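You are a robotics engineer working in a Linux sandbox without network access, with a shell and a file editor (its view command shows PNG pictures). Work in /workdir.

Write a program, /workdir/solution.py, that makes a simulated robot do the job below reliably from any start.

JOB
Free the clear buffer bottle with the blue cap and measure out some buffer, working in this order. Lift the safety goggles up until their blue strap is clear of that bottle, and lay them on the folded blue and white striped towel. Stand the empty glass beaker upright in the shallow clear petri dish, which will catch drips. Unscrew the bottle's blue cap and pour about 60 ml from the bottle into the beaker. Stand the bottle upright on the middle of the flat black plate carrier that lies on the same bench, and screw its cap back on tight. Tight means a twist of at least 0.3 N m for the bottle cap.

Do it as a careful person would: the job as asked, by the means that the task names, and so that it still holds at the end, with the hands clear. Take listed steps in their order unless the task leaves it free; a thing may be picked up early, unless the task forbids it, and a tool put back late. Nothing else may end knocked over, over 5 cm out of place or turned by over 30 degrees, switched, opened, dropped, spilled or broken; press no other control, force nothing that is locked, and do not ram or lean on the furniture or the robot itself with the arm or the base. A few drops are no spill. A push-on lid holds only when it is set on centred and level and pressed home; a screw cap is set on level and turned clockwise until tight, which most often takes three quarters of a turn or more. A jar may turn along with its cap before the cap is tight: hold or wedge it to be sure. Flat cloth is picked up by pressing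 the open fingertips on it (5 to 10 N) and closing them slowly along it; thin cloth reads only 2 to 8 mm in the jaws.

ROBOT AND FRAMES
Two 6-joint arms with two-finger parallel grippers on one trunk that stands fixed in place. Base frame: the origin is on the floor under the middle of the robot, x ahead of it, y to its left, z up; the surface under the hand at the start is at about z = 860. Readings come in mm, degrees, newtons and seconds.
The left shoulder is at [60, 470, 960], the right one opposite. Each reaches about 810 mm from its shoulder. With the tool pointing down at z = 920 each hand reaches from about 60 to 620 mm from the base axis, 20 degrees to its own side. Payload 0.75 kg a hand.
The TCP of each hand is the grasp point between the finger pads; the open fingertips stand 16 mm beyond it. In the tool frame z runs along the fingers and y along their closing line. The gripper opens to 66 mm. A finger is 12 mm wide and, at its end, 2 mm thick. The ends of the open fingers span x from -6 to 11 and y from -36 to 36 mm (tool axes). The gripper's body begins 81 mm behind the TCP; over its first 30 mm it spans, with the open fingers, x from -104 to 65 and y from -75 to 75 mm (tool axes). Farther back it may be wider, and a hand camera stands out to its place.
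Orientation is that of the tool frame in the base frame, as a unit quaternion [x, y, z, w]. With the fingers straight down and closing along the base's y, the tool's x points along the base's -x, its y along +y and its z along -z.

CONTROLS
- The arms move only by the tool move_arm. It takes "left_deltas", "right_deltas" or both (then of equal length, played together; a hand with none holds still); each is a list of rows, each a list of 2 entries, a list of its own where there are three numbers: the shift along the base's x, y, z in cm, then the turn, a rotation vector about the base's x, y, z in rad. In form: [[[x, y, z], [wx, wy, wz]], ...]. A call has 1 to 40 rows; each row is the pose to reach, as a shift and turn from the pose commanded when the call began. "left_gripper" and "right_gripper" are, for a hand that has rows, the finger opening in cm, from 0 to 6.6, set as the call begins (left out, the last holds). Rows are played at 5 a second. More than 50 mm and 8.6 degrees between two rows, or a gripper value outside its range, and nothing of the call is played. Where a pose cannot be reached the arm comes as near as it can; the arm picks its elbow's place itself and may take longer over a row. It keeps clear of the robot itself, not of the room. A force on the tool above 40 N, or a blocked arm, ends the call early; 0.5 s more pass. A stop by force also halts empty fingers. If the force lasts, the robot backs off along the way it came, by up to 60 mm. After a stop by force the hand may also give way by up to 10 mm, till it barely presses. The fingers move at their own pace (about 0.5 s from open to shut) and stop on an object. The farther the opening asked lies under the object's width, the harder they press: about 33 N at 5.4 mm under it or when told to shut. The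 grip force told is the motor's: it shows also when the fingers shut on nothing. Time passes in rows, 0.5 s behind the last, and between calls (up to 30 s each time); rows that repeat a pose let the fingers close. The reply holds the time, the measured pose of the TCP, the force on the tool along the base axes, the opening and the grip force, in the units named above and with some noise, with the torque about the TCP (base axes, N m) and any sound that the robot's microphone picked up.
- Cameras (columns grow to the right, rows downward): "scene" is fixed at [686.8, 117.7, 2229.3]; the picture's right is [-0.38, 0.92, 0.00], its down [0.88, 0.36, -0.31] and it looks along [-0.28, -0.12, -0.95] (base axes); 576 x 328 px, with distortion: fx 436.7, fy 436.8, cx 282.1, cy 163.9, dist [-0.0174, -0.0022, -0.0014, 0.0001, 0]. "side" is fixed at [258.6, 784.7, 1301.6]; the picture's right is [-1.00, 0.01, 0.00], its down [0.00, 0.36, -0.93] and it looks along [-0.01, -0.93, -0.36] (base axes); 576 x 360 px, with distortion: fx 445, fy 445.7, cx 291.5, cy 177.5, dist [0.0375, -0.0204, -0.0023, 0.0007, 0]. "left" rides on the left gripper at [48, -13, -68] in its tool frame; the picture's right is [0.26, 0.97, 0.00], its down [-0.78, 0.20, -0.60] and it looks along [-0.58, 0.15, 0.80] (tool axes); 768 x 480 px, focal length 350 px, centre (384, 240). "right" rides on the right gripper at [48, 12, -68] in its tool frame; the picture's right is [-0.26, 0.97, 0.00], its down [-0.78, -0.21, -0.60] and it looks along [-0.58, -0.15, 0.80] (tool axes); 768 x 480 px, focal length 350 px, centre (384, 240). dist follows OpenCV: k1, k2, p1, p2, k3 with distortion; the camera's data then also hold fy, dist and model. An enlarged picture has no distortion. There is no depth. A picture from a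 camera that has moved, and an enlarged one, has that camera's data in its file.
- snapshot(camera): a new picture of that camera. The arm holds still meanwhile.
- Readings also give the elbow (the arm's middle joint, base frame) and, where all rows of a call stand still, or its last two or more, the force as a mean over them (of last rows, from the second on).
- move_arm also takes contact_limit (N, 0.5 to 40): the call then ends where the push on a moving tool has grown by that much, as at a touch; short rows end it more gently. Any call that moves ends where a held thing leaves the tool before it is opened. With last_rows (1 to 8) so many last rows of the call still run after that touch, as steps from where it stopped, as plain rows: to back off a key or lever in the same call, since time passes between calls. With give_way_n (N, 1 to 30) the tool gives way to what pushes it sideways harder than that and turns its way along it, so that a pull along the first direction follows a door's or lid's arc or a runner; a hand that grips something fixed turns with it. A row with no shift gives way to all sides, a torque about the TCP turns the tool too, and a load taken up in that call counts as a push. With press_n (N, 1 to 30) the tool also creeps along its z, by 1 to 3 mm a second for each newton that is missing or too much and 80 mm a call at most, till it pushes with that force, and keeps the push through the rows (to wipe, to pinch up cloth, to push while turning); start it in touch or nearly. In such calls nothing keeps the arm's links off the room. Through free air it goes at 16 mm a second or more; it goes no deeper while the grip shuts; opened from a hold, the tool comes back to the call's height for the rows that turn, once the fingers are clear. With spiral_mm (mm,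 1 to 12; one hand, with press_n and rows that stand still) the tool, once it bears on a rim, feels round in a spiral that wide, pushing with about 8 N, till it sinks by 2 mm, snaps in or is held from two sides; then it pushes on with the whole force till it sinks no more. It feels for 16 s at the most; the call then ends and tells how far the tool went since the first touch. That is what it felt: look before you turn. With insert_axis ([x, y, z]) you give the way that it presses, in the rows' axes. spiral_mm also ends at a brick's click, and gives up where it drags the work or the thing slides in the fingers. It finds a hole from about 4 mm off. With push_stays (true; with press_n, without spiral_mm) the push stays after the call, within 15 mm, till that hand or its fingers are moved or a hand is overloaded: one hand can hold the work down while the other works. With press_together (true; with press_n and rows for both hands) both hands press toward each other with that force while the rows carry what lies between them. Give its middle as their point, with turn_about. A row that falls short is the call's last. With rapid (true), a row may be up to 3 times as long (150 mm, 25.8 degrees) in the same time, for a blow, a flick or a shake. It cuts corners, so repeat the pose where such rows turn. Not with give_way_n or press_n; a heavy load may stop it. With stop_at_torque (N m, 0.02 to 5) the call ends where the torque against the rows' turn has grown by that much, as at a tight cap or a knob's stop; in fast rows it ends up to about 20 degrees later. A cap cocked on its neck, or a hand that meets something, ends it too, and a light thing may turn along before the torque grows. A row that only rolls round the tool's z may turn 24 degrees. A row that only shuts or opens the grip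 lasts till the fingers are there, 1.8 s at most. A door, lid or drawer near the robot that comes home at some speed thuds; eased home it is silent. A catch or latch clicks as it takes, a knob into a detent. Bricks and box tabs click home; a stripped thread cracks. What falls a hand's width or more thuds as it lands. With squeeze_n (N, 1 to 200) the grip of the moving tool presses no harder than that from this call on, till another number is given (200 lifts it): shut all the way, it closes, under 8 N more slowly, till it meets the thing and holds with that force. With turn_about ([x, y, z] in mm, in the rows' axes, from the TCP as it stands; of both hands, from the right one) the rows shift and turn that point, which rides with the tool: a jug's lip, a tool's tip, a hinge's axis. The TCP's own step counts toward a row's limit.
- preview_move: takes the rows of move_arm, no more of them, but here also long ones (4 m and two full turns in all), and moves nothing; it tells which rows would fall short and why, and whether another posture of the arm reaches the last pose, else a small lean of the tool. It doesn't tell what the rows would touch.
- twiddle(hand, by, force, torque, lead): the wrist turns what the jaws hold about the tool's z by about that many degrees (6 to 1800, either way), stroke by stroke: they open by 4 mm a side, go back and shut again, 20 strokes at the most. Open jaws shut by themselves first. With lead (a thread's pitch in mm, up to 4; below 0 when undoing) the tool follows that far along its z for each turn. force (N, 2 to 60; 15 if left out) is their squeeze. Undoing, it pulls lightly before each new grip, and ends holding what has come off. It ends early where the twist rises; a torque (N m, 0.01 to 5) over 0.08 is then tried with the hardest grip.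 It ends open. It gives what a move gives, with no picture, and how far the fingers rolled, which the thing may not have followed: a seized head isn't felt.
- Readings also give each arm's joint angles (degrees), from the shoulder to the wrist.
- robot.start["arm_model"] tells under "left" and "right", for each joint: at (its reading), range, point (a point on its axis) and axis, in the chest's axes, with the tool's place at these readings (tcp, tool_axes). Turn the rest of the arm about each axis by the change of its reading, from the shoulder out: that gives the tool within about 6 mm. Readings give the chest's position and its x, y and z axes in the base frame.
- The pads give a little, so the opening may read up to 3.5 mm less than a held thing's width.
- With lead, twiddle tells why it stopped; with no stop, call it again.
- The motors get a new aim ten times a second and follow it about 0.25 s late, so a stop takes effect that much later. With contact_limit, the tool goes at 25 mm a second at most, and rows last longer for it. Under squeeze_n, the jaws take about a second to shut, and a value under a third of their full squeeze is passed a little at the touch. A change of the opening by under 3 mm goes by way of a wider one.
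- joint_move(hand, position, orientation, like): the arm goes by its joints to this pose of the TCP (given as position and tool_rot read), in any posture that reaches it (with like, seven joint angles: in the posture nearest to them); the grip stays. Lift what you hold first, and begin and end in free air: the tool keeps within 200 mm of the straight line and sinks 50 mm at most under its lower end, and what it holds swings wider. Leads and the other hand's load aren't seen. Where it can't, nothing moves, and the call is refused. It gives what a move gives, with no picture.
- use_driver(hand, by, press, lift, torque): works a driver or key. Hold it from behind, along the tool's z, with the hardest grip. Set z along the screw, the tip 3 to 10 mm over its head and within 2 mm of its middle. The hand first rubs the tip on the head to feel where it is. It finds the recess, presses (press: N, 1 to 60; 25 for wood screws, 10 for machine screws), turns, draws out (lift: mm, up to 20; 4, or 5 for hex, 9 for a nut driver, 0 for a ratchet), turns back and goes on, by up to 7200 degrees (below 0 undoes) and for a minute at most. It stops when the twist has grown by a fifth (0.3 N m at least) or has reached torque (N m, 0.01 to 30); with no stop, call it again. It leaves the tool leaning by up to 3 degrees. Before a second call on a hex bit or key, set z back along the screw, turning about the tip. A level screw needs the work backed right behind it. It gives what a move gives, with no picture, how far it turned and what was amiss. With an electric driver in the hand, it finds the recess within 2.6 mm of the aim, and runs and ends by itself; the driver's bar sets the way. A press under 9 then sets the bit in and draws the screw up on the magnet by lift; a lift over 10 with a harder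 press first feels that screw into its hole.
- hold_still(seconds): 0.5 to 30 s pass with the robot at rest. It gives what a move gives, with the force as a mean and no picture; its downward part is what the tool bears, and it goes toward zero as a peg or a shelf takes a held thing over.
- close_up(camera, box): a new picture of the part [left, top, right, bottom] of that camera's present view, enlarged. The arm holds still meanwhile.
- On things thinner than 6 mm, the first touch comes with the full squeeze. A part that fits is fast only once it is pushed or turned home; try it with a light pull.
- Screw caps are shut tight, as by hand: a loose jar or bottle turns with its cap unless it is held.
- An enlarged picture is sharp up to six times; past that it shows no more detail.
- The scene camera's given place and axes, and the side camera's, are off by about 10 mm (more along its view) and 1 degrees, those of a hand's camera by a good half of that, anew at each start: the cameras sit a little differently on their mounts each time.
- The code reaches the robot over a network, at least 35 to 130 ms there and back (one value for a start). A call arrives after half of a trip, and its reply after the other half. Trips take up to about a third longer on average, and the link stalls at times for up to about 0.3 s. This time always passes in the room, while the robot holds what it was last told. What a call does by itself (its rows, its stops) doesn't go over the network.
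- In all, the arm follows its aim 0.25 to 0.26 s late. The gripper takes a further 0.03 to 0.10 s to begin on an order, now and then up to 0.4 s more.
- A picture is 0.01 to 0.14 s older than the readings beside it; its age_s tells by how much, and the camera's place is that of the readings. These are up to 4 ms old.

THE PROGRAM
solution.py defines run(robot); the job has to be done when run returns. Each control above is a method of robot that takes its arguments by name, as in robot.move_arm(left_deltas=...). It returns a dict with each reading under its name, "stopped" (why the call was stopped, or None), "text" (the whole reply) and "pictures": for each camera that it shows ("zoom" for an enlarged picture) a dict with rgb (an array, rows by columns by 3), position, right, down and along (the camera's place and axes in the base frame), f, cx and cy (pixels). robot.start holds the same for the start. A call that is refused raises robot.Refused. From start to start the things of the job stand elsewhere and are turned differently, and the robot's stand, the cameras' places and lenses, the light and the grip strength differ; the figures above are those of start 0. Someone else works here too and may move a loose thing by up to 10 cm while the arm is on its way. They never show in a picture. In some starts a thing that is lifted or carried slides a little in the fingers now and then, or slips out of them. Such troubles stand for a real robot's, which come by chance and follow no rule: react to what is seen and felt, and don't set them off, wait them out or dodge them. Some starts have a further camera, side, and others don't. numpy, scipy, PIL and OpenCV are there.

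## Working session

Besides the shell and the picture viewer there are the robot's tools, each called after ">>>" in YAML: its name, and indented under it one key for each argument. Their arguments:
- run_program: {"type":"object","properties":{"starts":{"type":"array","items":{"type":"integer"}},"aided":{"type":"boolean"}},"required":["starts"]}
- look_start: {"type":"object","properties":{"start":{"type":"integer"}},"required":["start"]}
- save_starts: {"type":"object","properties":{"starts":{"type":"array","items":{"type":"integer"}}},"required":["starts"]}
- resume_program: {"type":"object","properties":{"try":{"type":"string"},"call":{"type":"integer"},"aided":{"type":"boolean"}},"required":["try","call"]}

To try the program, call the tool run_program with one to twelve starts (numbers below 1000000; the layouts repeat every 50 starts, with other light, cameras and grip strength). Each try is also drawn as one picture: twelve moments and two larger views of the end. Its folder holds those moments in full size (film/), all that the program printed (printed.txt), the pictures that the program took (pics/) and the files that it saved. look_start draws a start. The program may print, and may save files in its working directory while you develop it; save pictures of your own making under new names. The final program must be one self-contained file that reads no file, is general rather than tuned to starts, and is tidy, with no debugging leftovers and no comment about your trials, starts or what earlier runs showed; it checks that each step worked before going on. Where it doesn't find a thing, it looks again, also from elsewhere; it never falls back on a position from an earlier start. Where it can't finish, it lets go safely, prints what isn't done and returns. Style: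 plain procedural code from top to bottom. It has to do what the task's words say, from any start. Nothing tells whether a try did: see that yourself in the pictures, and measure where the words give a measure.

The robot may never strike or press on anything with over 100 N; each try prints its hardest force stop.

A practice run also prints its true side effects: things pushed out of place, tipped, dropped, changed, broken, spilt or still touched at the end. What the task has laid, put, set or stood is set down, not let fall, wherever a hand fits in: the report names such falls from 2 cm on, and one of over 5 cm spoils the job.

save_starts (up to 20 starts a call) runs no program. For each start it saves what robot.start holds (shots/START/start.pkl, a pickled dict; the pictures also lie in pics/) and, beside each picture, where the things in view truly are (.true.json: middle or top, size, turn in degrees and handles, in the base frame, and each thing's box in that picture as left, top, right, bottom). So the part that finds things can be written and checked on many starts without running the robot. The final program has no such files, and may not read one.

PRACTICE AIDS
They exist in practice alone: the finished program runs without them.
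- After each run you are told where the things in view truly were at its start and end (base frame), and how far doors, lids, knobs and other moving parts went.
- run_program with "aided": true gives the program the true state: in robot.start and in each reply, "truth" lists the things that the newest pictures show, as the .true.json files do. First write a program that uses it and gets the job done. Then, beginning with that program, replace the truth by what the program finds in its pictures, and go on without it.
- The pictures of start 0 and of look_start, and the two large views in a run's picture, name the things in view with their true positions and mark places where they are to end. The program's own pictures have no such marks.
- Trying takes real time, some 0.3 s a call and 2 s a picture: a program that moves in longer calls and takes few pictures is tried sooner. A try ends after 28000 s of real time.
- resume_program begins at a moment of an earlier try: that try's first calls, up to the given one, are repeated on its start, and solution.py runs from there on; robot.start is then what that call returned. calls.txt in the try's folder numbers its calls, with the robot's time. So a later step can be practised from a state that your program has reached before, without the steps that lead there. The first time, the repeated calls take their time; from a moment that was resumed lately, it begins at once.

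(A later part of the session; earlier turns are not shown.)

```bash
cd /workdir; sed -n 1,420p src/f_job.py
```

```text
# ---------------------------------------------------------------- handling

TOWEL_TOP, DISH_FLOOR, CARRIER_TOP = BENCH + 16, BENCH + 4, BENCH + 24
GAPS = {"goggles": (1.5, 12), "beaker": (0.9, 8), "bottle": (53, 63), "cap": (36, 46)}  # of fingers that hold a thing


def by_closeness(values, wanted):
    return sorted(values, key=lambda value: abs(value - wanted))


def headings(hand, point, widest, step, bias=0):
    """Headings for a hand at a point: first straight out from its shoulder, then ever more across."""
    return [heading(point - SHOULDER[hand]) + turn for turn in by_closeness(range(-widest, widest + 1, step), bias)]


def facing_of(pose):
    return heading(pose[1][:, 1]) - 90


def from_above(pose, *heights, back=0):
    """A way down to a pose, which may begin some distance back."""
    way = [shifted(pose, height * UP) for height in heights] + [pose]
    return [shifted(way[0], -back * level(facing_of(pose)))] * (back > 0) + way


def reach_for(hand, name, plan, own_camera=True):
    """Go to the beginning of a plan's best way to a thing, look from there, and return the way to where it is now."""
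    for _ in range(3):
        before = things[name]
        way = go_to_best(hand, plan())
        look(name, *[hand] * own_camera)
        shift = things[name][0] - before[0]
        if length(shift) < 10 and degrees_between(things[name][1], before[1]) < 15:
            return [shifted(pose, shift) for pose in way]
    raise Trouble(f"the {name} does not stay in its place")


def holds(hand, name):
    return GAPS[name][0] <= gap(hand) <= GAPS[name][1]


def take(hand, name, planned):
    """Shut the fingers on a thing, which they centre between them."""
    grip(hand, 0)
    if not holds(hand, name):
        raise Trouble(f"the {hand} hand has no good hold of the {name}")
    seen_from_hand = inverse(pose_of(hand))
    aside = place(seen_from_hand, planned[0])[1]
    held[hand] = name, shifted(compose(seen_from_hand, things[name]), [0, -aside, 0])
    DEBUG('take', name, gap(hand), err(hand, planned), hold_error(hand))


def holding(hand, pose):
    """The tool pose that gives the held thing a pose."""
    return compose(pose, inverse(held[hand][1]))


def set_down(hand, pose):
    """Lower the held thing to just over its place, or till it touches, then press it lightly on."""
    if not approach(hand, shifted(pose, 3 * UP)):
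        pose = at(pose[0], pose_of(hand)[0][2]), pose[1]
    DEBUG('over', err(hand, pose), hold_error(hand))
    slide(hand, pose, step=1.5, push=-3 * UP)
    DEBUG('down', err(hand, pose), hold_error(hand))


def let_go(hand, opening, floor):
    name = held[hand][0]
    foot, axes = where(name)
    things[name] = at(foot, floor), rot_z(np.radians(heading(axes[:, 0])))
    del held[hand]
    rest(hand)
    grip(hand, opening)


def standing_ways(hand, foot, widest, height, back):
    """Ways to stand the held thing upright on a place, turned as suits the arm."""
    own = facing_of(holding(hand, (foot, np.eye(3))))
    return [from_above(holding(hand, (foot, rot_z(np.radians(towards - own)))), height, back=back)
            for towards in headings(hand, foot, widest, widest // 12)]


def sight(shape, foot):
    """Where the scene camera sees the foot of a blue ring that should stand at a place."""
    view = close_up("scene", foot + SHAPES[shape][0][0][0] * UP, 50)
    view["clear"][:] = 1
    score, middle, _ = find_shape(shape, [view], foot[:2] - 15, foot[:2] + 15, foot[2])
    keep('sight', (shape, view, foot)); DEBUG('sight', shape, round(score, 2), middle - foot, middle, true_place({'cap': 'cap'}.get(shape, 'bottle')))
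    if score < 0.4:
        raise Trouble(f"the {shape} is not to be seen")
    return middle


def rise(hand):
    """Raise a hand till it and its load are clear of everything."""
    for _ in range(6):
        if clearance(hand, [joints(hand)], gap(hand), held.get(hand)) < 15:
            slide(hand, shifted(pose_of(hand), 30 * UP), step=8)


def withdraw(hand):
    grip(hand, min(gap(hand) + 16, 66))
    rise(hand)
    park(hand)


def floor_under(point):
    if off_carrier(point[None], things["carrier"][0]).min() < -10:
        return CARRIER_TOP
    near = {name: length((point - things[name][0])[:2]) for name in ("towel", "dish")}
    return TOWEL_TOP if near["towel"] < 70 else DISH_FLOOR if near["dish"] < 15 else BENCH


def stand_aside(hand):
    """Stand the held thing on the nearest free part of the bench's front."""
    here = where(held[hand][0])[0]
    rise(hand)
    for spot in sorted(grid((300, -400), (460, 420), 40, BENCH).reshape(-1, 3), key=lambda spot: length(spot - here)):
        entries = ranked(hand, standing_ways(hand, spot, 60, 40, 0)[::3], gap(hand), held[hand], ["bench"])
        if entries and entries[0][0] > 0.4:
            return set_down(hand, go_to_best(hand, entries)[-1])
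    raise Trouble("there is no free place on the bench")


def free_hand(hand):
    """Leave what a hand holds where it stands, or else on a free place, and take the hand away."""
    if hand in held:
        foot = where(held[hand][0])[0]
        if foot[2] > floor_under(foot) + 4:
            stand_aside(hand)
        let_go(hand, gap(hand), floor_under(where(held[hand][0])[0]))
    withdraw(hand)


def apart(a, b):
    return length((things[a][0] - things[b][0])[:2])


# ---------------------------------------------------------------- the goggles

STRAP_GRIP, STRAP_HEADING = np.array([52.0, -63.0, 28.5]), 42  # in the goggles' frame


def strap_ways():
    """Ways to pinch the goggles' strap, with the fingers along it and leaning outward, and to lift it over the bottle."""
    for side, turn, pitch, raised in itertools.product((1, -1), (0, 180), (24, 30), (0, 10, 20)):
        point, along = STRAP_GRIP * [1, side, 1], side * STRAP_HEADING
        lean = rot(np.radians(15 * side) * level(along))
        poses = [(point + height * UP, lean @ tool(along + turn, pitch + more))
                 for height, more in ((175 + raised, raised), (60, 0), (0, 0))]
        yield [compose(things["goggles"], pose) for pose in poses]


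def towel_ways():
    """Ways to lay the goggles on the towel, with their low strap towards the carrier if possible."""
    towards = heading(things["carrier"][0] - things["towel"][0])
    for turn in by_closeness(range(-180, 180, 15), 0):
        yield from_above(holding("right", (at(things["towel"][0], TOWEL_TOP), rot_z(np.radians(towards + turn)))), 60)


def move_goggles():
    if "right" not in held:
        grip("right", 40)
        way = reach_for("right", "goggles", lambda: ranked("right", strap_ways(), 40, None, ["goggles"]), own_camera=False)
        slide("right", way[1])
        approach("right", way[2])
        closing = way[2][1][:, 1]
        things["goggles"] = turned(things["goggles"], way[2][0], np.cross(at(closing, 0), closing))
        take("right", "goggles", way[2])
        slide("right", *way[1::-1], step=10)
    way = go_to_best("right", ranked("right", towel_ways(), gap("right"), held["right"], ["towel"]))
    set_down("right", way[-1])
    let_go("right", 34, TOWEL_TOP)
    slide("right", shifted(pose_of("right"), 90 * UP))
    park("right")
    look("goggles")
    look("towel")
    if apart("goggles", "towel") > 30:
        foot, axes = things["goggles"]
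        things["goggles"] = at(foot, floor_under(foot)), axes
        raise Trouble("the goggles are not on the towel")


# ---------------------------------------------------------------- the beaker

def rim_ways():
    """Ways to pinch the beaker's wall, of the kind with which the dish is in best reach too."""
    def ways(foot, pitch, side):
        for towards in headings("left", foot, 120, 20):
            wall, axes = foot + 84 * UP + 33.5 * side * level(towards + 90), tool(towards, pitch)
            yield from_above((wall - axes @ [4.5, 0, 0], axes), 50, back=50)

    def merit(kind):
        return min(max([0] + [entry[0] for entry in ranked("left", ways(foot, *kind), 26, None, ["beaker"])])
                   for foot in (things["beaker"][0], at(things["dish"][0], DISH_FLOOR)))

    return ways(things["beaker"][0], *max(itertools.product((0, 20), (1, -1)), key=merit))


def move_beaker():
    if "left" not in held:
        grip("left", 26)
        way = reach_for("left", "beaker", lambda: ranked("left", rim_ways(), 26, None, ["beaker"]))
        slide("left", way[1])
        approach("left", way[2])
        take("left", "beaker", way[2])
        slide("left", shifted(way[2], 40 * UP), step=8)
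    way = reach_for("left", "dish", lambda: ranked(
        "left", standing_ways("left", at(things["dish"][0], DISH_FLOOR), 120, 36, 90), 8, held["left"], ["dish"]))
    slide("left", way[1], step=12)
    set_down("left", way[2])
    if (pose_of("left")[0] - way[2][0])[2] > 2.2:
        slide("left", way[1], step=8)
        free_hand("left")
        raise Trouble("the beaker does not sink into the dish")
    let_go("left", 26, DISH_FLOOR)
    slide("left", shifted(pose_of("left"), 65 * UP), step=10)
    park("left")
    look("beaker")
    look("dish")
    DEBUG('placed', apart('beaker', 'dish'), tr(now['last'], 'lab beaker', 'petri dish'))
    if apart("beaker", "dish") > 9:
        raise Trouble("the beaker is not in the dish")


# ---------------------------------------------------------------- the carrier

EASY_REACH = {"left": 736, "right": 645}


def from_shoulder(hand, point):
    return length((point - SHOULDER[hand])[:2])


def off_carrier(points, middles):
    """How far each of some points lies from the carrier at each of some places."""
    local = (points[:, None] - np.reshape(middles, (-1, 3))) @ things["carrier"][1]
    return np.maximum(np.abs(local[..., 0] - 4.5) - 83.5, np.abs(local[..., 1]) - 61)


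def strain(points):
    """How far places lie beyond where both hands work together with ease."""
    def distance(a, b):
        return np.linalg.norm((a - b)[..., :2], axis=-1)

    beyond = [distance(points, SHOULDER[hand]) - EASY_REACH[hand] for hand in HANDS]
    left_hand = points + (SHOULDER["left"] - points) * 85 / distance(points, SHOULDER["left"])[..., None]
    by_beaker = [150 - distance(points, things["dish"][0]), 128 - distance(left_hand, things["dish"][0])]
    return np.maximum(np.max(beyond + by_beaker, 0), 0)


def lane_to(goal):
    """The carrier's way to a goal, bowed as far as that keeps it off other things, and how crowded it is there."""
    start, options = things["carrier"][0], []
    for bow in (0, -0.08, 0.08, -0.16, 0.16, -0.25, 0.25):
        lane = np.linspace(start, goal, 7) + np.outer(np.sin(np.linspace(0, np.pi, 7)), bow * np.cross(UP, goal - start))
        nearest = np.sort(off_carrier(now["clutter"], lane[1:]), 0)[:3].mean(0)
        options.append((lane[1:], length(np.maximum(22 - nearest, 0)) + 10 * abs(bow)))
    return min(options, key=lambda option: option[1])


def working_places():
    """Where the bottle can stand to be opened, and where the carrier can be drawn for both hands to reach it."""
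    bottle, carrier = things["bottle"][0], things["carrier"][0]
    points = clutter()
    now["clutter"] = np.vstack([points[off_carrier(points, carrier)[:, 0] > 12]] +
                               [place(things[name], SKINS[name]) for name in ("towel", "goggles", "dish")])
    spots = grid(bottle[:2] - 90, bottle[:2] + 91, 15, BENCH).reshape(-1, 3)
    spot_costs = (np.linalg.norm(spots - bottle, axis=1) + 4 * strain(spots)
                  + 20 * np.maximum(55 - cdist(spots, now["clutter"]).min(1), 0))
    goals = grid(carrier[:2] - [240, 120], carrier[:2] + [24, 240], 12, BENCH).reshape(-1, 3)
    options = []
    for goal in goals[strain(goals) == 0] if strain(carrier) > 10 else [carrier]:
        lane, crowding = lane_to(goal)
        costs = spot_costs + 20 * np.maximum(53 - off_carrier(spots, lane).min(1), 0)
        options.append((costs.min() + length(goal - carrier) + 8 * crowding, spots[costs.argmin()], goal))
    return min(options, key=lambda option: option[0])[1:]


def drag_ways(goal):
    """Ways to press the open fingertips on the carrier and to draw it to a goal; beside the bottle if that is on it."""
    middle, axes = things["carrier"]
    shifts, loaded = lane_to(goal)[0] - middle, apart("bottle", "carrier") < 40
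    places = [axes @ [x, y, 0] for x, y in itertools.product(range(-54, 55, 9), range(-36, 37, 9))] if loaded else [0 * UP]
    for offset in sorted(places, key=lambda offset: -offset @ shifts[-1]):
        for towards, pitch in itertools.product(headings("right", middle + shifts[2], 80, 10), (30, 40, 50, 20)):
            tips = np.array([offset + side * 34 * level(towards + 90) for side in (-1, 1)])
            if (np.abs(tips @ axes)[:, :2] < [60, 40]).all() and not (loaded and np.linalg.norm(tips, axis=1).min() < 44):
                hand_axes = tool(towards, pitch)
                start = at(middle + offset, CARRIER_TOP) - hand_axes @ [8, 0, 16], hand_axes
                way = from_above(start, 50, back=70)
                if not loaded or ranked("right", [way], 66, None, ["carrier"]):
                    yield way + [shifted(start, shift) for shift in [*shifts, shifts[-1] + 50 * UP]]


def drag_carrier(goal):
    for force in (19, 22, 25, 25, 25):
        if length((things["carrier"][0] - goal)[:2]) < 14:
            return
        loaded = apart("bottle", "carrier") < 40
        grip("right", 66)
        way = reach_for("right", "carrier", lambda: ranked(
            "right", drag_ways(goal), 66, ("bottle", None) if loaded else None, ["carrier"]), own_camera=False)
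        now.setdefault("carrier home", things["carrier"][0])
        slide("right", *way[:2])
        approach("right", shifted(way[2], 3 * UP))
        for part in (0.3, 0.65, 1):
            slide("right", way[2], push=-part * force * UP)
        DEBUG('pressed', err('right', way[2]), st('right')[4], true_place('carrier'), facing_of(way[2]), np.degrees(np.arccos(-way[2][1][2, 2])), np.degrees(joints('right')))
        for before, pose in zip(way[2:], way[3:-1]):
            slide("right", pose, step=5, push=4 * unit(pose[0] - before[0]) - force * UP)
            DEBUG('  leg', err('right', pose), st('right')[4], true_place('carrier'))
        rest("right")
        slide("right", shifted(pose_of("right"), 50 * UP), step=10)
        for name in ("bottle", "carrier")[not loaded:]:
            things[name] = at(goal, things[name][0][2]), things[name][1]
        park("right")
        look("carrier")
    raise Trouble("the carrier does not follow the fingers")


# ---------------------------------------------------------------- the bottle and its cap

THREAD, LEAD = 290, 4 / 360  # the cap's thread in degrees, and in mm a degree
TIGHT = 0.45  # N m
BODY_GRIP = 75  # how high the left hand holds the bottle


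def cap_grip(foot, towards):
    """The right hand's pose on the level cap of a bottle: as it holds the cap, or else as it is to grip it."""
    axes = tool(0, now["cap pitch"])
    on_cap = inverse(held["right"][1]) if "right" in held else (8 * UP - axes @ [3.5, 0, 8], axes)
    return compose((foot + 135 * UP, rot_z(np.radians(towards - facing_of(on_cap)))), on_cap)


def stroke_ways(foot, sense):
    """Ways to come down on the cap and to carry it round, the longest first; a sense of 1 is anticlockwise."""
    for span, middle in itertools.product((60, 48, 36), headings("right", foot, 48, 6, 12)):
        poses = [cap_grip(foot, middle + sense * turn) for turn in np.linspace(-span / 2, span / 2, 5)]
        yield from_above(poses[0], 30) + poses[1:-1] + from_above(poses[-1], 30)[::-1]


def leaving_room(entries, foot):
    """The left hand's ways to a place for the bottle, ranked anew by the room that they leave for work on the cap."""
    strokes = [(merit, np.vstack([arm_balls("right", q, 56)[FINGERS:] for q in path]))
               for merit, _, path in ranked("right", stroke_ways(foot, 1), 56, ("bottle", None), ["bottle"], parked("left"))]

    def room(path):
        own = arm_balls("left", path[-1], 60)
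        return max([0] + [min(merit, ball_gap(own, balls) / 30) for merit, balls in strokes])

    return sorted([(merit * room(path), way, path) for merit, way, path in entries], key=lambda entry: -entry[0])


def body_ways(foot):
    """Ways to bring the left fingers round the bottle's neck and down its body."""
    for towards in headings("left", foot, 60, 6):
        yield from_above((foot + BODY_GRIP * UP + 15 * level(towards), tool(towards, 80)), 65, back=70)


def hold_bottle():
    if "left" not in held:
        grip("left", 66)
        way = reach_for("left", "bottle", lambda: leaving_room(
            ranked("left", body_ways(things["bottle"][0]), 66, None, ["bottle"]), things["bottle"][0]), own_camera=False)
        slide("left", way[1])
        approach("left", way[2])
        take("left", "bottle", way[2])
        rest("left")


def make_room():
    """Bring the bottle and the carrier to where both hands can work on them."""
    if "left" in held:
        free_hand("left")
    search(["bottle", "carrier"])
    spot, goal = working_places()
    now["cap pitch"] = np.interp(max(from_shoulder("right", point) for point in (spot, goal)), (580, 645), (48, 57))
    DEBUG('places', spot - things["bottle"][0], goal - things['carrier'][0], now["cap pitch"])
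    hold_bottle()
    if length(spot - things["bottle"][0]) > 10:
        slide("left", shifted(pose_of("left"), 25 * UP), step=8)
        entries = ranked("left", standing_ways("left", spot, 60, 25, 0), gap("left"), held["left"], ["bench"])
        set_down("left", go_to_best("left", leaving_room(entries, spot))[-1])
        settle_bottle(BENCH)
    drag_carrier(goal)


def settle_bottle(floor):
    """Let the bottle stand by itself for a moment, and hold it again."""
    let_go("left", 66, floor)
    position, axes = pose_of("left")
    if abs(position[2] - floor - BODY_GRIP) > 6:
        approach("left", (at(position, floor + BODY_GRIP), axes))
    call("hold_still", seconds=1.5)
    take("left", "bottle", pose_of("left"))


def neck_foot():
    """Where an upright bottle would stand whose neck is where the held one's is."""
    return place(where("bottle"), 143 * UP) - 143 * UP


def steady_bottle(shape):
    """Press the held bottle lightly on what it stands on, and see exactly where it is."""
    rest("left", -4 * UP)
    things["bottle"] = sight(shape, at(neck_foot(), things["bottle"][0][2])), np.eye(3)
    held["left"] = "bottle", compose(inverse(pose_of("left")), things["bottle"])


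def over_neck(sense, opening):
    """Take the right hand to the best beginning of a stroke, over the bottle's neck. Returns the stroke's headings."""
    way = go_to_best("right", ranked("right", stroke_ways(neck_foot(), sense), opening, None, ["bottle"]))
    return facing_of(way[0]) + sense * np.linspace(0, degrees_between(way[0][1], way[-1][1]), 9)


def stroke(angles, risen, rise):
    """The right hand's poses on the cap at some headings, as it goes along the thread."""
```

```bash
cd /workdir; sed -n 420,792p src/f_job.py
```

```text
    """The right hand's poses on the cap at some headings, as it goes along the thread."""
    return [shifted(cap_grip(things["bottle"][0], angle), (risen + rise * k / (len(angles) - 1)) * UP)
            for k, angle in enumerate(angles)]


def grip_cap(poses):
    approach("right", poses[0])
    grip("right", 0)
    if not holds("right", "cap"):
        raise Trouble("the right hand has no good hold of the cap")


def comes_off(pose):
    """Pull lightly on the gripped cap, then a little further, and tell whether it follows."""
    start, neck = pose_of("right"), neck_foot()
    for height, least in ((14, 6.5), (26, 17.5)):
        slide("right", shifted(start, height * UP), step=3, push=0 * UP)
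        DEBUG('pull', pose_of("right")[0] - start[0] - (neck_foot() - neck), st('right')[4], rel())
        if not holds("right", "cap"):
            raise Trouble("the cap slips out of the fingers")
        if (pose_of("right")[0] - start[0] - (neck_foot() - neck))[2] < least:
            slide("right", pose, push=0 * UP)
            return False
    return True


def unscrew_cap(at_least):
    """Undo the cap stroke by stroke, and from some degrees on try whether it is free."""
    hold_bottle()
    steady_bottle("bottle")
    angles = over_neck(1, 56)
    grip("right", 56)
    span = angles[-1] - angles[0]
    for undone in np.arange(0, 600, span):
        risen = min(undone, THREAD) * LEAD
        poses = stroke(angles, risen, span * LEAD)
        if undone:
            grip("right", 54)
            slide("right", *poses[-2::-1], turn=8)
        grip_cap(poses)
        in_hand = compose(inverse(pose_of("right")), (neck_foot() + (135 + risen) * UP, np.eye(3)))
        now["cap loosened"] = True
        slide("right", *poses[1:], turn=4.5, push=1.5 * UP)
        DEBUG('stroke', round(undone + span), err('right', poses[-1]), st('right')[4], rel())
        if undone + span >= at_least and comes_off(poses[-1]):
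            held["right"], now["open"] = ("cap", in_hand), True
            return slide("right", shifted(poses[-1], 30 * UP), step=8)
    raise Trouble("the cap does not come off")


def open_bottle():
    if "right" not in held:
        unscrew_cap(0 if "cap loosened" in now else THREAD - 30)
    DEBUG('cap', hold_error('right'))
    park("right")


# ---------------------------------------------------------------- pouring

WANTED = 60  # ml
DRY_TILT, FULL_TILT = 60, 93  # between which the buffer begins to run and the pouring is given up
ML_PER_DEGREE = 12  # about, once it runs


def pour_pose(towards, side, tilt):
    """The tool's pose with the bottle tilted sideways; its lip nears the beaker's mouth as the tilt grows."""
    own = facing_of(holding("left", (UP, np.eye(3))))
    tip = rot(level(towards) * np.radians(-side * tilt))
    across = level(towards + 90 * side)
    short, over = (np.interp(tilt, (0, 40, 60, 95), values) for values in ((100, 50, 10, 10), (95, 76, 56, 30)))
    lip = things["beaker"][0] - short * across + (95 + over) * UP
    return holding("left", (lip - tip @ (18.5 * across + 148 * UP), tip @ rot_z(np.radians(towards - own))))


def pour_kinds():
    return [(towards, side) for side in (-1, 1) for towards in headings("left", things["beaker"][0], 60, 10)]


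def pour_ways():
    return [[pour_pose(*kind, tilt) for tilt in (0, 20, 40, DRY_TILT, 95)] for kind in pour_kinds()]


def watching_ways():
    """Poses from which the right hand's camera looks at the beaker's lower part from low down, beside the cap."""
    eye, axes = model["right", "camera"]
    ray, foot = axes @ unit([-0.56, -0.33, 1]), things["beaker"][0]
    for distance, towards in itertools.product((220, 260, 300, 350, 400, 450), headings("right", foot, 48, 8)):
        pitch = min(range(30, 90), key=lambda pitch: abs((tool(0, pitch) @ ray)[2] + 0.38))
        axes = tool(towards - heading(tool(0, pitch) @ ray), pitch)
        yield [(foot + 20 * UP - axes @ (eye + distance * ray), axes)]


def tilt_over_beaker():
    """Hold the bottle over the beaker, tilted as far as it keeps its buffer, and see that its lip is in place."""
    hold_bottle()
    look("beaker")
    rise("left")
    ways = pour_ways()
    way = go_to_best("left", ranked("left", ways, gap("left"), held["left"], ["beaker"]))
    now["pouring"] = pour_kinds()[[other is way for other in ways].index(True)]
    DEBUG('pour', now['pouring'], hold_error('left'))
    slide("left", *way[1:3])
    slide("left", way[3], step=6, turn=3)
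    view = close_up("scene", place(where("bottle"), 131 * UP), 60)
    keep('lip', (view, pose_of("left"), held["left"][1], things["beaker"])); DEBUG('lip', hold_error('left'))
    slide("left", shifted(way[3], -at(collar_shift(view, pose_of("left"), held["left"][1]), 0)), step=4)
    rest("left")


def tip_bottle(degrees):
    """Tilt the bottle further by the wrist's last joint alone."""
    turn = np.radians([0, 0, 0, 0, 0, -now["pouring"][1] * degrees])
    if command("left", [aim["left"] + turn * part for part in np.linspace(0, 1, int(abs(degrees) / 3) + 2)[1:]]):
        raise Trouble("the left arm was stopped as it poured")


def right_bottle():
    """Bring the bottle upright again if it is tilted over the beaker."""
    if "pouring" in now:
        slide("left", pour_pose(*now["pouring"], DRY_TILT), turn=3)
        park("right")
        slide("left", *[pour_pose(*now["pouring"], tilt) for tilt in (40, 20, 0)])
        del now["pouring"]


def view_of_beaker():
    call("hold_still", seconds=2.5)
    view = close_up("right", things["beaker"][0] + 22 * UP, 45)
    keep('pour', view)
    return view


def pour_buffer():
    """Dip the bottle again and again, a little further each time, and read the beaker's level in between."""
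    tilt_over_beaker()
    go_to_best("right", ranked("right", watching_ways(), gap("right"), held["right"]))
    rest("right")
    now['beaker at pour'] = things['beaker'][0]; DEBUG('watch', where('cap')[0] - things['beaker'][0], facing_of(pose_of('right')))
    view = view_of_beaker()
    if "empty beaker" not in now:
        height = base_height(view, things["beaker"][0])
        now["empty beaker"] = height, surface_edges(view, things["beaker"][0] + height * UP)
    height, when_empty = now["empty beaker"]
    foot = things["beaker"][0] + height * UP
    poured, tilt, deepest = contents(view, foot, when_empty) or 0, DRY_TILT, DRY_TILT + 9
    while poured < WANTED - 2.5:
        further = np.clip(0.7 * (WANTED - poured) / ML_PER_DEGREE, 0.25, 2.5)
        deepest += further
        if deepest > FULL_TILT:
            raise Trouble("the beaker does not fill")
        tip_bottle(deepest - tilt)
        call("hold_still", seconds=3.5)
        tilt = deepest - 6
        tip_bottle(tilt - deepest)
        seen = contents(view_of_beaker(), foot, when_empty)
        poured = seen or (poured and poured + further * ML_PER_DEGREE)
        DEBUG('dip', round(deepest, 2), seen, poured, np.degrees(joints('left')[5]).round(1))
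    print(f"The beaker holds about {poured:.0f} ml.")
    right_bottle()


# ---------------------------------------------------------------- closing the bottle

def stand_bottle():
    def plan():
        foot = at(things["carrier"][0], CARRIER_TOP)
        ways = standing_ways("left", foot, 36, 25, 100)
        return leaving_room(ranked("left", ways, gap("left"), held["left"], ["carrier"]), foot)

    hold_bottle()
    rise("left")
    way = reach_for("left", "carrier", plan, own_camera=False)
    slide("left", way[1])
    set_down("left", way[2])
    settle_bottle(CARRIER_TOP)
    steady_bottle("collar")
    centre_bottle("collar")


def centre_bottle(shape):
    """Shift the held bottle till it stands on the carrier's middle."""
    for _ in range(3):
        if apart("bottle", "carrier") < 5:
            return
        goal = shifted(pose_of("left"), at(things["carrier"][0] - things["bottle"][0], 0))
        slide("left", shifted(pose_of("left"), 12 * UP), shifted(goal, 12 * UP), step=4)
        set_down("left", goal)
        steady_bottle(shape)
    raise Trouble("the bottle does not stay on the carrier's middle")


def check_cap():
    """See how the cap sits in the fingers. Returns by how many degrees it has tipped in them."""
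    before = held["right"][1]
    view = snapshot("right")
    hold, score = cap_in_hand(view, before)
    keep('cap', (view, before, hold))
    if score < 0.5:
        raise Trouble("the cap is not to be seen in the hand")
    held["right"] = "cap", hold
    DEBUG('cap in hand', round(score, 2), place(hold, 8 * UP) - place(before, 8 * UP), round(degrees_between(before[1], hold[1])), hold_error('right'))
    return degrees_between(before[1], hold[1])


def cap_height():
    return (where("cap")[0] - neck_foot())[2]


def set_cap_on():
    """Try the level cap on the neck, each time after a look and a little further afield, till it sinks in.

    Returns the headings of a stroke that begins there.
    """
    check_cap()
    for _ in range(3):
        angles = over_neck(-1, gap("right"))
        if check_cap() < 3:
            break
    for trial in range(14):
        aside = 0.75 * np.sqrt(max(trial - 1, 0)) * level(137.5 * trial)
        approach("right", shifted(cap_grip(neck_foot(), angles[0]), 18 * UP + aside))
        foot, axes = where("cap")
        held["right"] = "cap", compose(inverse(pose_of("right")), (sight("cap", foot), axes))
        seat = cap_grip(neck_foot(), angles[0])
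        slide("right", shifted(seat, 15.5 * UP + aside), step=1.5)
        DEBUG('over neck', aside, where('cap')[0] - neck_foot(), rel())
        slide("right", shifted(seat, 7 * UP + aside), step=1.5, push=-1.5 * UP)
        DEBUG('  on neck', where('cap')[0] - neck_foot(), rel(), st('right')[4])
        if cap_height() < 145.5:
            slide("right", shifted(seat, 3 * UP), step=1.5, push=-4 * UP)
            DEBUG('  in neck', where('cap')[0] - neck_foot(), rel(), st('right')[4])
            if cap_height() < 142.5:
                return angles
        slide("right", shifted(pose_of("right"), (155 - cap_height()) * UP), step=3, push=0 * UP)
    raise Trouble("the cap does not go on the neck")


def turn_cap(poses):
    """Turn the gripped cap clockwise through poses. Returns how far it went, and whether it resisted."""
    stopped = glide("right", poses[1:], turn=3, push=-3 * UP, stop_at_torque=TIGHT)
    if stopped and "torque" not in stopped:
        raise Trouble(f"the right arm was {stopped}")
    DEBUG('screw', st('right')[6], rel())
    return degrees_between(pose_of("right")[1], poses[0][1]), bool(stopped) or now["right_torque"][2] > TIGHT


def leave_cap():
    grip("right", 56)
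    slide("right", shifted(pose_of("right"), 35 * UP), step=8)


def screw_cap(done):
    """Screw the cap down stroke by stroke, till it resists one stroke and, gripped afresh, a short one too."""
    angles, resisted = over_neck(-1, 56), False
    span = angles[0] - angles[-1]
    while done < 2 * THREAD:
        poses = stroke(angles, max(THREAD - done, 0) * LEAD, -span * LEAD)
        grip_cap(poses)
        part, resists = turn_cap(poses[:4] if resisted else poses)
        if resisted and resists:
            DEBUG('screw tight', round(done), st('right')[6], rel())
            if done < 0.6 * THREAD:
                raise Trouble("the cap sticks on the neck")
            return
        done, resisted = done + part, resists
        grip("right", 54)
        slide("right", *poses[int(min(part / span, 1) * (len(poses) - 1))::-1], turn=8)
    raise Trouble("the cap does not get tight")


def close_bottle():
    if "right" not in held:
        unscrew_cap(0)
    angles = set_cap_on()
    poses = stroke(angles, THREAD * LEAD, (angles[-1] - angles[0]) * LEAD)
    del held["right"]
    now["open"] = False
    done, _ = turn_cap(poses)
    leave_cap()
    screw_cap(done)
    leave_cap()
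    park("right")


def leave_bottle():
    hold_bottle()
    steady_bottle("bottle")
    centre_bottle("bottle")
    let_go("left", 66, CARRIER_TOP)
    slide("left", *from_above(pose_of("left"), 65, back=70)[1::-1], step=10)
    park("left")
    look("bottle")
    if apart("bottle", "carrier") > 12:
        raise Trouble("the bottle is not on the carrier's middle")


def return_carrier():
    """Draw the carrier, and the bottle on it, back to about where it lay."""
    back = now.get("carrier home", things["carrier"][0]) - things["carrier"][0]
    if length(back) > 28:
        drag_carrier(things["carrier"][0] + back - 10 * unit(back))
        look("bottle")
        DEBUG('end', apart('bottle', 'carrier'), true_place('bottle'), true_place('carrier'))


# ---------------------------------------------------------------- the job

def prepare():
    for shift in ([0, 0, 0], [30, -20, 15]):
        if calibrate(survey(np.array(shift, float))):
            for hand in HANDS:
                set_aim(hand, aim[hand])
            search(LEAST_SCORES)
            now["back edge"] = max(foot[0] for foot, _ in things.values()) + 100
            return
    raise Trouble("the cameras' pictures of the bench do not agree")


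def recover():
    """Take note of what has left the fingers, take the hands away, and find the things anew."""
    right_bottle()
    call("hold_still", seconds=1.5)
    for hand in HANDS[::-1]:
        rest(hand)
        if hand in held and not holds(hand, held[hand][0]):
            name = held[hand][0]
            foot = where(name)[0]
            things[name] = at(foot, floor_under(foot)), np.eye(3)
            del held[hand]
            DEBUG('lost', name, foot, true_place(name))
        if hand not in held:
            withdraw(hand)
        elif held[hand][0] != "bottle":
            rise(hand)
    for name in set(things) - {name for name, _ in held.values()}:
        with contextlib.suppress(Trouble):
            look(name)


def attempt(step, *arguments):
    """Do a step, and after trouble begin it again. Returns whether it has worked."""
    for trial in range(4):
        try:
            if trial:
                recover()
            step(*arguments)
            return True
        except Exception as trouble:
            print(f"{step.__name__}: {trouble}")
            DEBUG('retry', step.__name__, trouble, '' if isinstance(trouble, Trouble) else __import__('traceback').format_exc()[-600:])
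    return False


STEPS = [(prepare, "find the things"),
         (move_goggles, "lay the goggles on the towel"),
         (move_beaker, "stand the beaker in the dish"),
         (make_room, "bring bottle and carrier into both hands' reach"),
         (open_bottle, "unscrew the cap"),
         (pour_buffer, f"pour {WANTED} ml into the beaker"),
         (stand_bottle, "stand the bottle on the carrier"),
         (close_bottle, "screw the cap on tight"),
         (leave_bottle, "leave the bottle on the carrier's middle"),
         (return_carrier, "draw the carrier back to its place")]


def run(robot):
    begin(robot)
    for number, (step, _) in enumerate(STEPS):
        if not attempt(step):
            for hand in HANDS[::-1]:
                attempt(free_hand, hand)
            print("Not done: " + "; ".join(words for _, words in STEPS[number:]) + ".")
            return
```

```bash
cd /workdir; cat src/a_arm.py src/b_move.py src/b_plan.py
```

```text
import contextlib
import itertools

import cv2
import numpy as np
from scipy import fft
from scipy.ndimage import maximum_filter1d
from scipy.spatial.distance import cdist
from scipy.spatial.transform import Rotation

# Lengths are in mm, in the base frame. A pose is a pair (position, rotation matrix).
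BENCH = 860.0
WORKSPACE = np.array([[150.0, -620.0], [800.0, 620.0]])
UP = np.array([0.0, 0.0, 1.0])
HANDS = ("left", "right")
SHOULDER = {"left": np.array([60.0, 470.0, 960.0]), "right": np.array([60.0, -470.0, 960.0])}
UPPER_ARM = np.array([60.0, 0.0, 300.0])
FOREARM, HAND_LENGTH = 300.0, 200.0
JOINT_LOW = np.radians([-175, -104, 14, -175, -105, -175])
JOINT_HIGH = np.radians([175, 70, 160, 175, 126, 175])
FRICTION = np.radians([0.2, 1.05, 0.42, 0.15, 0.2, 0.2])  # how far a command leads a moving joint
STIFFNESS = np.array([130, 180, 450, 45, 120, 20]) * 1000.0  # N mm per rad
SAG = np.radians([0, 0.5, 0.6, 0, 0, 0])

now = {}  # the robot and its newest readings
aim = {}  # for each hand, the motor angles last commanded
lead = {}  # how far that command leads the joints for their friction
droop = {}  # and how far beyond that it lies from their true angles in free air
things = {}  # the pose of each thing's foot where it last stood
held = {}  # for each hand that holds a thing, its name and its pose in the tool frame
model = {}  # the joints' offsets and the true places of shoulders and cameras


class Trouble(Exception):
    """A step did not work."""


# ---------------------------------------------------------------- geometry

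def rot(vector):
    return cv2.Rodrigues(np.asarray(vector, float))[0]


def rotvec(matrix):
    return Rotation.from_matrix(matrix).as_rotvec()


def rot_y(angle):
    c, s = np.cos(angle), np.sin(angle)
    return np.array([[c, 0, s], [0, 1, 0], [-s, 0, c]])


def rot_z(angle):
    c, s = np.cos(angle), np.sin(angle)
    return np.array([[c, -s, 0], [s, c, 0], [0, 0, 1]])


def length(vector):
    return float(np.linalg.norm(vector))


def unit(vector):
    return np.asarray(vector, float) / length(vector)


def degrees_between(a, b):
    return float(np.degrees(np.arccos(np.clip((np.sum(a * b) - 1) / 2, -1, 1))))


def heading(vector):
    return float(np.degrees(np.arctan2(vector[1], vector[0])))


def level(degrees):
    return rot_z(np.radians(degrees))[:, 0]


def at(point, z):
    return np.array([point[0], point[1], z], float)


def tool(towards, pitch, roll=0.0):
    """Fingers pointing to a heading, raised by pitch from straight down, and rolled."""
    return rot_z(np.radians(towards)) @ rot_y(np.radians(180 - pitch)) @ rot_z(np.radians(roll))


def compose(a, b):
    return a[0] + a[1] @ b[0], a[1] @ b[1]


def inverse(a):
    return -a[1].T @ a[0], a[1].T


def place(pose, points):
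    return np.asarray(points, float) @ pose[1].T + pose[0]


def shifted(pose, shift):
    return pose[0] + shift, pose[1]


def turned(pose, point, vector):
    turn = rot(vector)
    return point + turn @ (pose[0] - point), turn @ pose[1]


# ---------------------------------------------------------------- kinematics

def links(shoulder, q):
    """The elbow, the wrist and the tool's pose."""
    upper = shoulder[1] @ rot_z(q[0]) @ rot_y(q[1])
    elbow = shoulder[0] + upper @ UPPER_ARM
    fore = upper @ rot_y(q[2])
    wrist = elbow + fore[:, 2] * FOREARM
    axes = fore @ rot_z(q[3]) @ rot_y(q[4]) @ rot_z(q[5])
    return elbow, wrist, (wrist + axes[:, 2] * HAND_LENGTH, axes)


def forward(hand, q):
    return links(model[hand, "shoulder"], q)[2]


def as_told(hand, motor):
    """The pose that the robot itself reckons from motor angles."""
    return links((SHOULDER[hand], np.eye(3)), motor)[2]


def postures(hand, pose):
    """The elbow-up joint angles that reach a pose."""
    position, axes = compose(inverse(model[hand, "shoulder"]), pose)
    wrist = position - axes[:, 2] * HAND_LENGTH
    upper, crook = length(UPPER_ARM), np.arctan2(UPPER_ARM[0], UPPER_ARM[2])
    cosine = (wrist @ wrist - upper ** 2 - FOREARM ** 2) / (2 * upper * FOREARM)
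    if abs(cosine) > 1:
        return []
    bend = np.arccos(cosine)
    lean = np.arctan2(np.hypot(*wrist[:2]), wrist[2])
    lean -= np.arctan2(FOREARM * np.sin(bend), upper + FOREARM * cosine)
    swing = np.arctan2(wrist[1], wrist[0])
    m = (rot_z(swing) @ rot_y(lean + bend)).T @ axes
    found = [np.array([swing, lean - crook, bend + crook, np.arctan2(s * m[1, 2], s * m[0, 2]),
                       s * np.arccos(np.clip(m[2, 2], -1, 1)), np.arctan2(s * m[2, 1], -s * m[2, 0])])
             for s in (1, -1)]
    return [q for q in found if joint_room(hand, q) > 0]


def joint_room(hand, q):
    """Degrees left to the nearest joint end."""
    motor = q - model[hand, "offset"]
    return float(np.degrees(min((motor - JOINT_LOW).min(), (JOINT_HIGH - motor).min())))


def nearest_posture(hand, pose, q):
    return min(postures(hand, pose), key=lambda other: np.abs(other - q).sum(), default=None)


def motor_signs(hand):
    side = -1 if hand == "left" else 1
    return np.array([side, 1, 1, side, 1, side])


def motor_angles(hand):
    return np.radians(np.delete(now[hand + "_joint angles"], 2)) * motor_signs(hand)


def joints(hand):
    return motor_angles(hand) + model[hand, "offset"]


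def reading(hand):
    return np.array(now[hand + "_position"]), Rotation.from_quat(now[hand + "_tool_rot"]).as_matrix()


def rounding(hand, pose):
    """A pose of the robot's telling, relative to the one that its rounded joint angles give."""
    return compose(inverse(as_told(hand, motor_angles(hand))), pose)


def pose_of(hand):
    return compose(forward(hand, joints(hand)), rounding(hand, reading(hand)))


def gap(hand):
    return now[hand + "_finger_gap"]



# ---------------------------------------------------------------- motion

def call(control, **arguments):
    reply = getattr(now["robot"], control)(**arguments)
    now.update({key: value for key, value in reply.items() if key.startswith(HANDS) or key == "time"})
    return reply


def set_aim(hand, motor):
    """Take note of a command that the robot has set by itself."""
    aim[hand], droop[hand] = motor, -SAG - model[hand, "offset"]
    lead[hand] = np.clip(motor - joints(hand) - droop[hand], -FRICTION, FRICTION)


def swing(hand, q):
    """Let the robot go to a posture by its joints."""
    motor = q - model[hand, "offset"]
    position, axes = as_told(hand, motor)
    call("joint_move", hand=hand, position=position.tolist(), orientation=Rotation.from_matrix(axes).as_quat().tolist(),
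         like=np.insert(np.degrees(motor * motor_signs(hand)), 2, 0).tolist())
    set_aim(hand, motor)


def give(hand, q, force):
    """How far the soft joints must be commanded beyond a posture for the tool to push with a force."""
    here = forward(hand, q)[0]
    return np.array([(forward(hand, q + step)[0] - here) @ force for step in 1e-4 * np.eye(6)]) / 1e-4 / STIFFNESS


def command(hand, motors, **options):
    """Play motor angles as rows. Returns why the arm stopped early, or None."""
    poses = [as_told(hand, aim[hand])]
    for motor in motors:
        poses += between(poses[-1], as_told(hand, motor), 48, 8.3)
    poses.append(poses[-1])
    for first in range(0, len(poses) - 1, 40):
        origin = poses[first]
        rows = [[((pose[0] - origin[0]) / 10).tolist(), rotvec(pose[1] @ origin[1].T).tolist()]
                for pose in poses[first + 1:first + 41]]
        stopped = call("move_arm", **{hand + "_deltas": rows}, **options)["stopped"]
        if stopped:
            set_aim(hand, motor_angles(hand) - SAG)
            return stopped
    aim[hand] = motors[-1]
    return None


def play(hand, path, push=None, **options):
    """Run through true joint angles: in free air, or in touch while pushing with a force. Returns why it stopped."""
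    start, motors = joints(hand), []
    for before, q in zip([start] + path, path):
        lead[hand] = np.clip(lead[hand] + 12 * (q - before), -FRICTION, FRICTION)
        motors.append(q + droop[hand] + lead[hand] + (0 if push is None else give(hand, q, push)))
    stopped = command(hand, motors, **options)
    if push is None and not stopped:
        stuck = np.abs(joints(hand) - start) < np.radians(0.15)
        lead[hand] = np.clip(lead[hand] + stuck * (path[-1] - joints(hand)), -FRICTION, FRICTION)
        droop[hand] = aim[hand] - joints(hand) - lead[hand]
    return stopped


def rest(hand, push=0 * UP):
    """Command the place where the arm is, so that it neither springs nor creeps away."""
    lead[hand] = 0 * FRICTION
    play(hand, [joints(hand)], push)


def between(a, b, step, turn):
    """Poses on the straight way from a to b, without a."""
    vector = rotvec(b[1] @ a[1].T)
    count = int(max(1, np.ceil(length(b[0] - a[0]) / step), np.ceil(np.degrees(length(vector)) / turn)))
    return [(a[0] + (b[0] - a[0]) * k / count, rot(vector * k / count) @ a[1]) for k in range(1, count + 1)]


def track(hand, poses, q, step, turn):
    """Joint angles that go straight from q through poses without a jump, or None."""
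    path = []
    for a, b in zip([forward(hand, q)] + poses, poses):
        for pose in between(a, b, step, turn):
            following = nearest_posture(hand, pose, q)
            if following is None or np.abs(following - q).max() > 0.6:
                return None
            q = following
            path.append(q)
    return path


def joint_line(hand, a, b, step=36.0, turn=7.0):
    """Joint angles on the even way from a to b, without a, close enough to be rows."""
    poses = [forward(hand, a + (b - a) * k / 6) for k in range(7)]
    longest = max(max(length(p[0] - n[0]) / step, degrees_between(p[1], n[1]) / turn)
                  for p, n in zip(poses, poses[1:]))
    count = int(max(1, np.ceil(6 * longest), np.ceil(np.degrees(np.abs(b - a).max()) / (1.5 * turn))))
    return [a + (b - a) * k / count for k in range(1, count + 1)]


def glide(hand, poses, step=15.0, turn=4.0, **options):
    """Move straight through true poses. Returns why the arm stopped early, or None."""
    path = track(hand, poses, joints(hand), step, turn)
    if path is None:
        raise Trouble(f"the {hand} arm cannot follow a straight way")
    return play(hand, path, **options)


def slide(hand, *poses, **options):
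    stopped = glide(hand, list(poses), **options)
    if stopped:
        raise Trouble(f"the {hand} arm was {stopped}")


def approach(hand, pose):
    """Come down to a pose in ever slower legs, each making up for the last one's miss. Returns whether it got there."""
    for height, step in ((22, 12), (8, 5), (0, 3)):
        if (pose_of(hand)[0] - pose[0])[2] > height + 4 or height == 0:
            in_free_air = droop[hand]
            slide(hand, shifted(pose, height * UP), step=step)
            if (pose_of(hand)[0] - pose[0])[2] > height + 9:
                droop[hand] = in_free_air
                rest(hand)
                return False
    return True


def grip(hand, opening, **options):
    still = [[[0, 0, 0], [0, 0, 0]]] * 3
    call("move_arm", **{hand + "_deltas": still, hand + "_gripper": opening / 10}, **options)
    return gap(hand)


# ---------------------------------------------------------------- keeping clear

# Balls (x, y, z, radius) in the tool frame: of a finger, with y outward from the jaw's face, and of the hand.
FINGER_BALLS = np.array([[4, 3, 10, 6], [2, 6, -6, 10], [0, 11, -28, 17], [0, 16, -55, 22]], float)
FINGERS = 2 * len(FINGER_BALLS)
HAND_BALLS = np.array([[0, y, -92, 24] for y in (-55, -20, 20, 55)] + [
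    [48, 0, -82, 20], [-80, 0, -105, 27], [-80, 0, -130, 27], [-40, 0, -105, 22], [0, 0, -125, 36], [0, 0, -165, 32]])
# Upright posts (x, y, radius, height) that make up each thing.
POSTS = {
    "bottle": [(0, 0, 32, 110), (0, 0, 22, 152)],
    "cap": [(0, 0, 21, 16)],
    "beaker": [(0, 0, 37, 96)],
    "dish": [(0, 0, 44, 14)],
    "towel": [(0, 0, 80, 17)] + [(x, y, 18, 17) for x in (-63, 63) for y in (-63, 63)],
    "carrier": [(x, y, 35, 30) for x in (-48, 4, 56) for y in (-29, 29)],
    "goggles": [(x, side * y, radius, height) for side in (-1, 1) for x, y, radius, height in (
        (-59, 12, 22, 76), (-48, 42, 22, 76), (-26, 66, 8, 58), (-8, 76, 5, 50), (10, 79, 4, 44), (31, 78, 4, 38),
        (49, 69, 4, 32), (64, 54, 4, 26), (72, 34, 4, 22), (77, 12, 4, 20))],
}
# Shifts by which a way through the air may dodge, the least first.
DODGES = sorted(np.array(list(itertools.product((0, -70, -140, 70), (0, -90, 90), (0, 45, 100, 170)))), key=length)


def other_hand(hand):
    return HANDS[hand == "left"]


def parked(hand, bend=1):
    """A posture out of everything's way, with the wrist bent down (1) or up (-1)."""
    return np.radians([64 if hand == "left" else -64, -26, 96, 0, 110 if bend > 0 else -25, 0])


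def arm_balls(hand, q, opening):
    """Rows of (x, y, z, radius): first the fingers', then those of hand and arm."""
    elbow, wrist, pose = links(model[hand, "shoulder"], q)
    local = [finger(FINGER_BALLS[:, :3], side, opening) for side in (-1, 1)] + [HAND_BALLS[:, :3]]
    arm = [np.linspace(wrist, elbow, 8), np.linspace(elbow, SHOULDER[hand], 8)[1:4]]
    radii = np.r_[FINGER_BALLS[:, 3], FINGER_BALLS[:, 3], HAND_BALLS[:, 3], [33] * 11]
    return np.c_[np.vstack([place(pose, np.vstack(local))] + arm), radii]


def ball_gap(a, b):
    return (cdist(a[:, :3], b[:, :3]) - a[:, 3:] - b[:, 3]).min()


def skin(name):
    """Points on a thing's outside, in its own frame."""
    return np.array([at((x, y) + radius * level(angle)[:2], z) for x, y, radius, height in POSTS[name]
                     for angle in np.linspace(0, 360, radius // 3 + 1, endpoint=False)
                     for z in np.linspace(0, height, height // 25 + 2)])


SKINS = {name: skin(name) for name in POSTS}


def where(name):
    for hand, (load, hold) in held.items():
        if load == name:
            return compose(pose_of(hand), hold)
    return things[name]


def clearance(hand, path, opening, load, touching=(), beside=None):
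    """The least distance of an arm on a path, and of its load, from all else; fingers and load may touch some things."""
    balls = np.array([arm_balls(hand, q, opening) for q in path])
    body = balls[:, FINGERS:].reshape(-1, 4)
    balls = balls.reshape(-1, 4)
    if load and load[1]:
        points = np.vstack([place(compose(forward(hand, q), load[1]), SKINS[load[0]]) for q in path])
        balls = np.vstack([balls, np.c_[points, np.zeros(len(points))]])

    def from_post(part, foot, radius, height):
        sideways = np.hypot(part[:, 0] - foot[0], part[:, 1] - foot[1]) - radius
        return (np.maximum(sideways, part[:, 2] - foot[2] - height) - part[:, 3]).min()

    least = [from_post(body if touching else balls, BENCH * UP, np.inf, 0), from_post(balls, SHOULDER[hand], 95, 0),
             (now["back edge"] - balls[:, 0] - balls[:, 3]).min()]
    for name in set(things) - {load and load[0]}:
        pose = where(name)
        least += [from_post(body if name in touching else balls, place(pose, [x, y, 0]), radius, height)
                  for x, y, radius, height in POSTS[name]]
    other = other_hand(hand)
    others = arm_balls(other, joints(other) if beside is None else beside, gap(other))
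    if other in held and held[other][0] not in {load and load[0], *touching}:
        points = place(where(held[other][0]), SKINS[held[other][0]])
        others = np.vstack([others, np.c_[points, np.zeros(len(points))]])
    return min(least + [ball_gap(balls, others)])


def ease(hand, path):
    """From 0 to 1, how far a path stays from the joints' ends, the wrist's dead centre and a straight arm."""
    angles = np.degrees(path)
    return min((min(joint_room(hand, q) for q in path) - 2) / 12, (np.abs(angles[:, 4]).min() - 8) / 12,
               (angles[:, 2].min() - 34) / 28, 1)


def ranked(hand, ways, opening, load=None, touching=(), beside=None):
    """The ways (lists of poses, the preferred first) that an arm can take, as (merit, way, path), the best first."""
    ways, found = list(ways), []
    for number, way in enumerate(ways):
        bend = -1 if hand == "left" and way[0][1][2, 2] > -0.6 else 1
        for q in postures(hand, way[0]):
            path = q[4] * bend > 0 and track(hand, way, q, 25, 10)
            if path and ease(hand, path) > 0:
                room = min(ease(hand, path), clearance(hand, path, opening, load, touching, beside) / 22)
                if room > 0:
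                    found.append((room * (1 - 0.4 * number / len(ways)), way, path))
    return sorted(found, key=lambda entry: -entry[0])


def route(hand, goal):
    """Postures by which the arm gets to a goal posture through free air, or None."""
    start, load = joints(hand), held.get(hand)

    def room(stops):
        path = [q for a, b in zip([start] + stops, stops) for q in joint_line(hand, a, b, 25, 10)]
        if load and load[0] in ("bottle", "beaker"):
            lean = max(np.arccos(min((forward(hand, q)[1] @ load[1][1])[2, 2], 1)) for q in path)
            if lean > np.radians(35):
                return -np.inf
        return clearance(hand, path, gap(hand), load)

    def dodged(q, dodge):
        found = nearest_posture(hand, shifted(forward(hand, q), dodge), q)
        usable = found is not None and np.abs(found - q).max() < 1.2 and found[4] * np.sign(q[4]) > 0.15
        return found if usable else q

    def detours():
        tucked_start, tucked_goal = (np.r_[q[0], parked(hand, q[4])[1:]] for q in (start, goal))
        yield []
        for dodge in DODGES:
            first, middle, last = (dodged(q, dodge) for q in (start, (start + goal) / 2, goal))
            yield from ([middle], [first], [last], [first, last], [first, tucked_start], [tucked_goal, last])

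    enough, best = min(28, 0.9 * clearance(hand, [start, goal], gap(hand), load)), (-np.inf, None)
    for stops in detours():
        best = max(best, (room(stops + [goal]), stops + [goal]), key=lambda entry: entry[0])
        if best[0] >= enough:
            break
    return best[1] if best[0] >= min(5, enough) else None


def go_to(hand, goal):
    """Go to a posture by the joints. Returns whether there is a free way."""
    if goal[4] * joints(hand)[4] < 0:
        if not go_to(hand, parked(hand, -goal[4])):
            return False
        swing(hand, parked(hand, goal[4]))
    stops, step = route(hand, goal), 22 if hand in held else 36
    for stop in stops or []:
        if play(hand, joint_line(hand, joints(hand), stop, step, step / 5)):
            raise Trouble(f"the {hand} arm was stopped on its way")
    return stops is not None


def go_to_best(hand, entries):
    """Go to the beginning of the best of the ranked ways that can be got to, and return that way."""
    for _, way, path in entries[:8]:
        if go_to(hand, path[0]):
            return way
    raise Trouble(f"the {hand} arm finds no free way")


def park(hand):
    goal = parked(hand, joints(hand)[4])
    if np.abs(joints(hand) - goal).max() > 0.1:
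        go_to_best(hand, [(1, None, [goal])])
```

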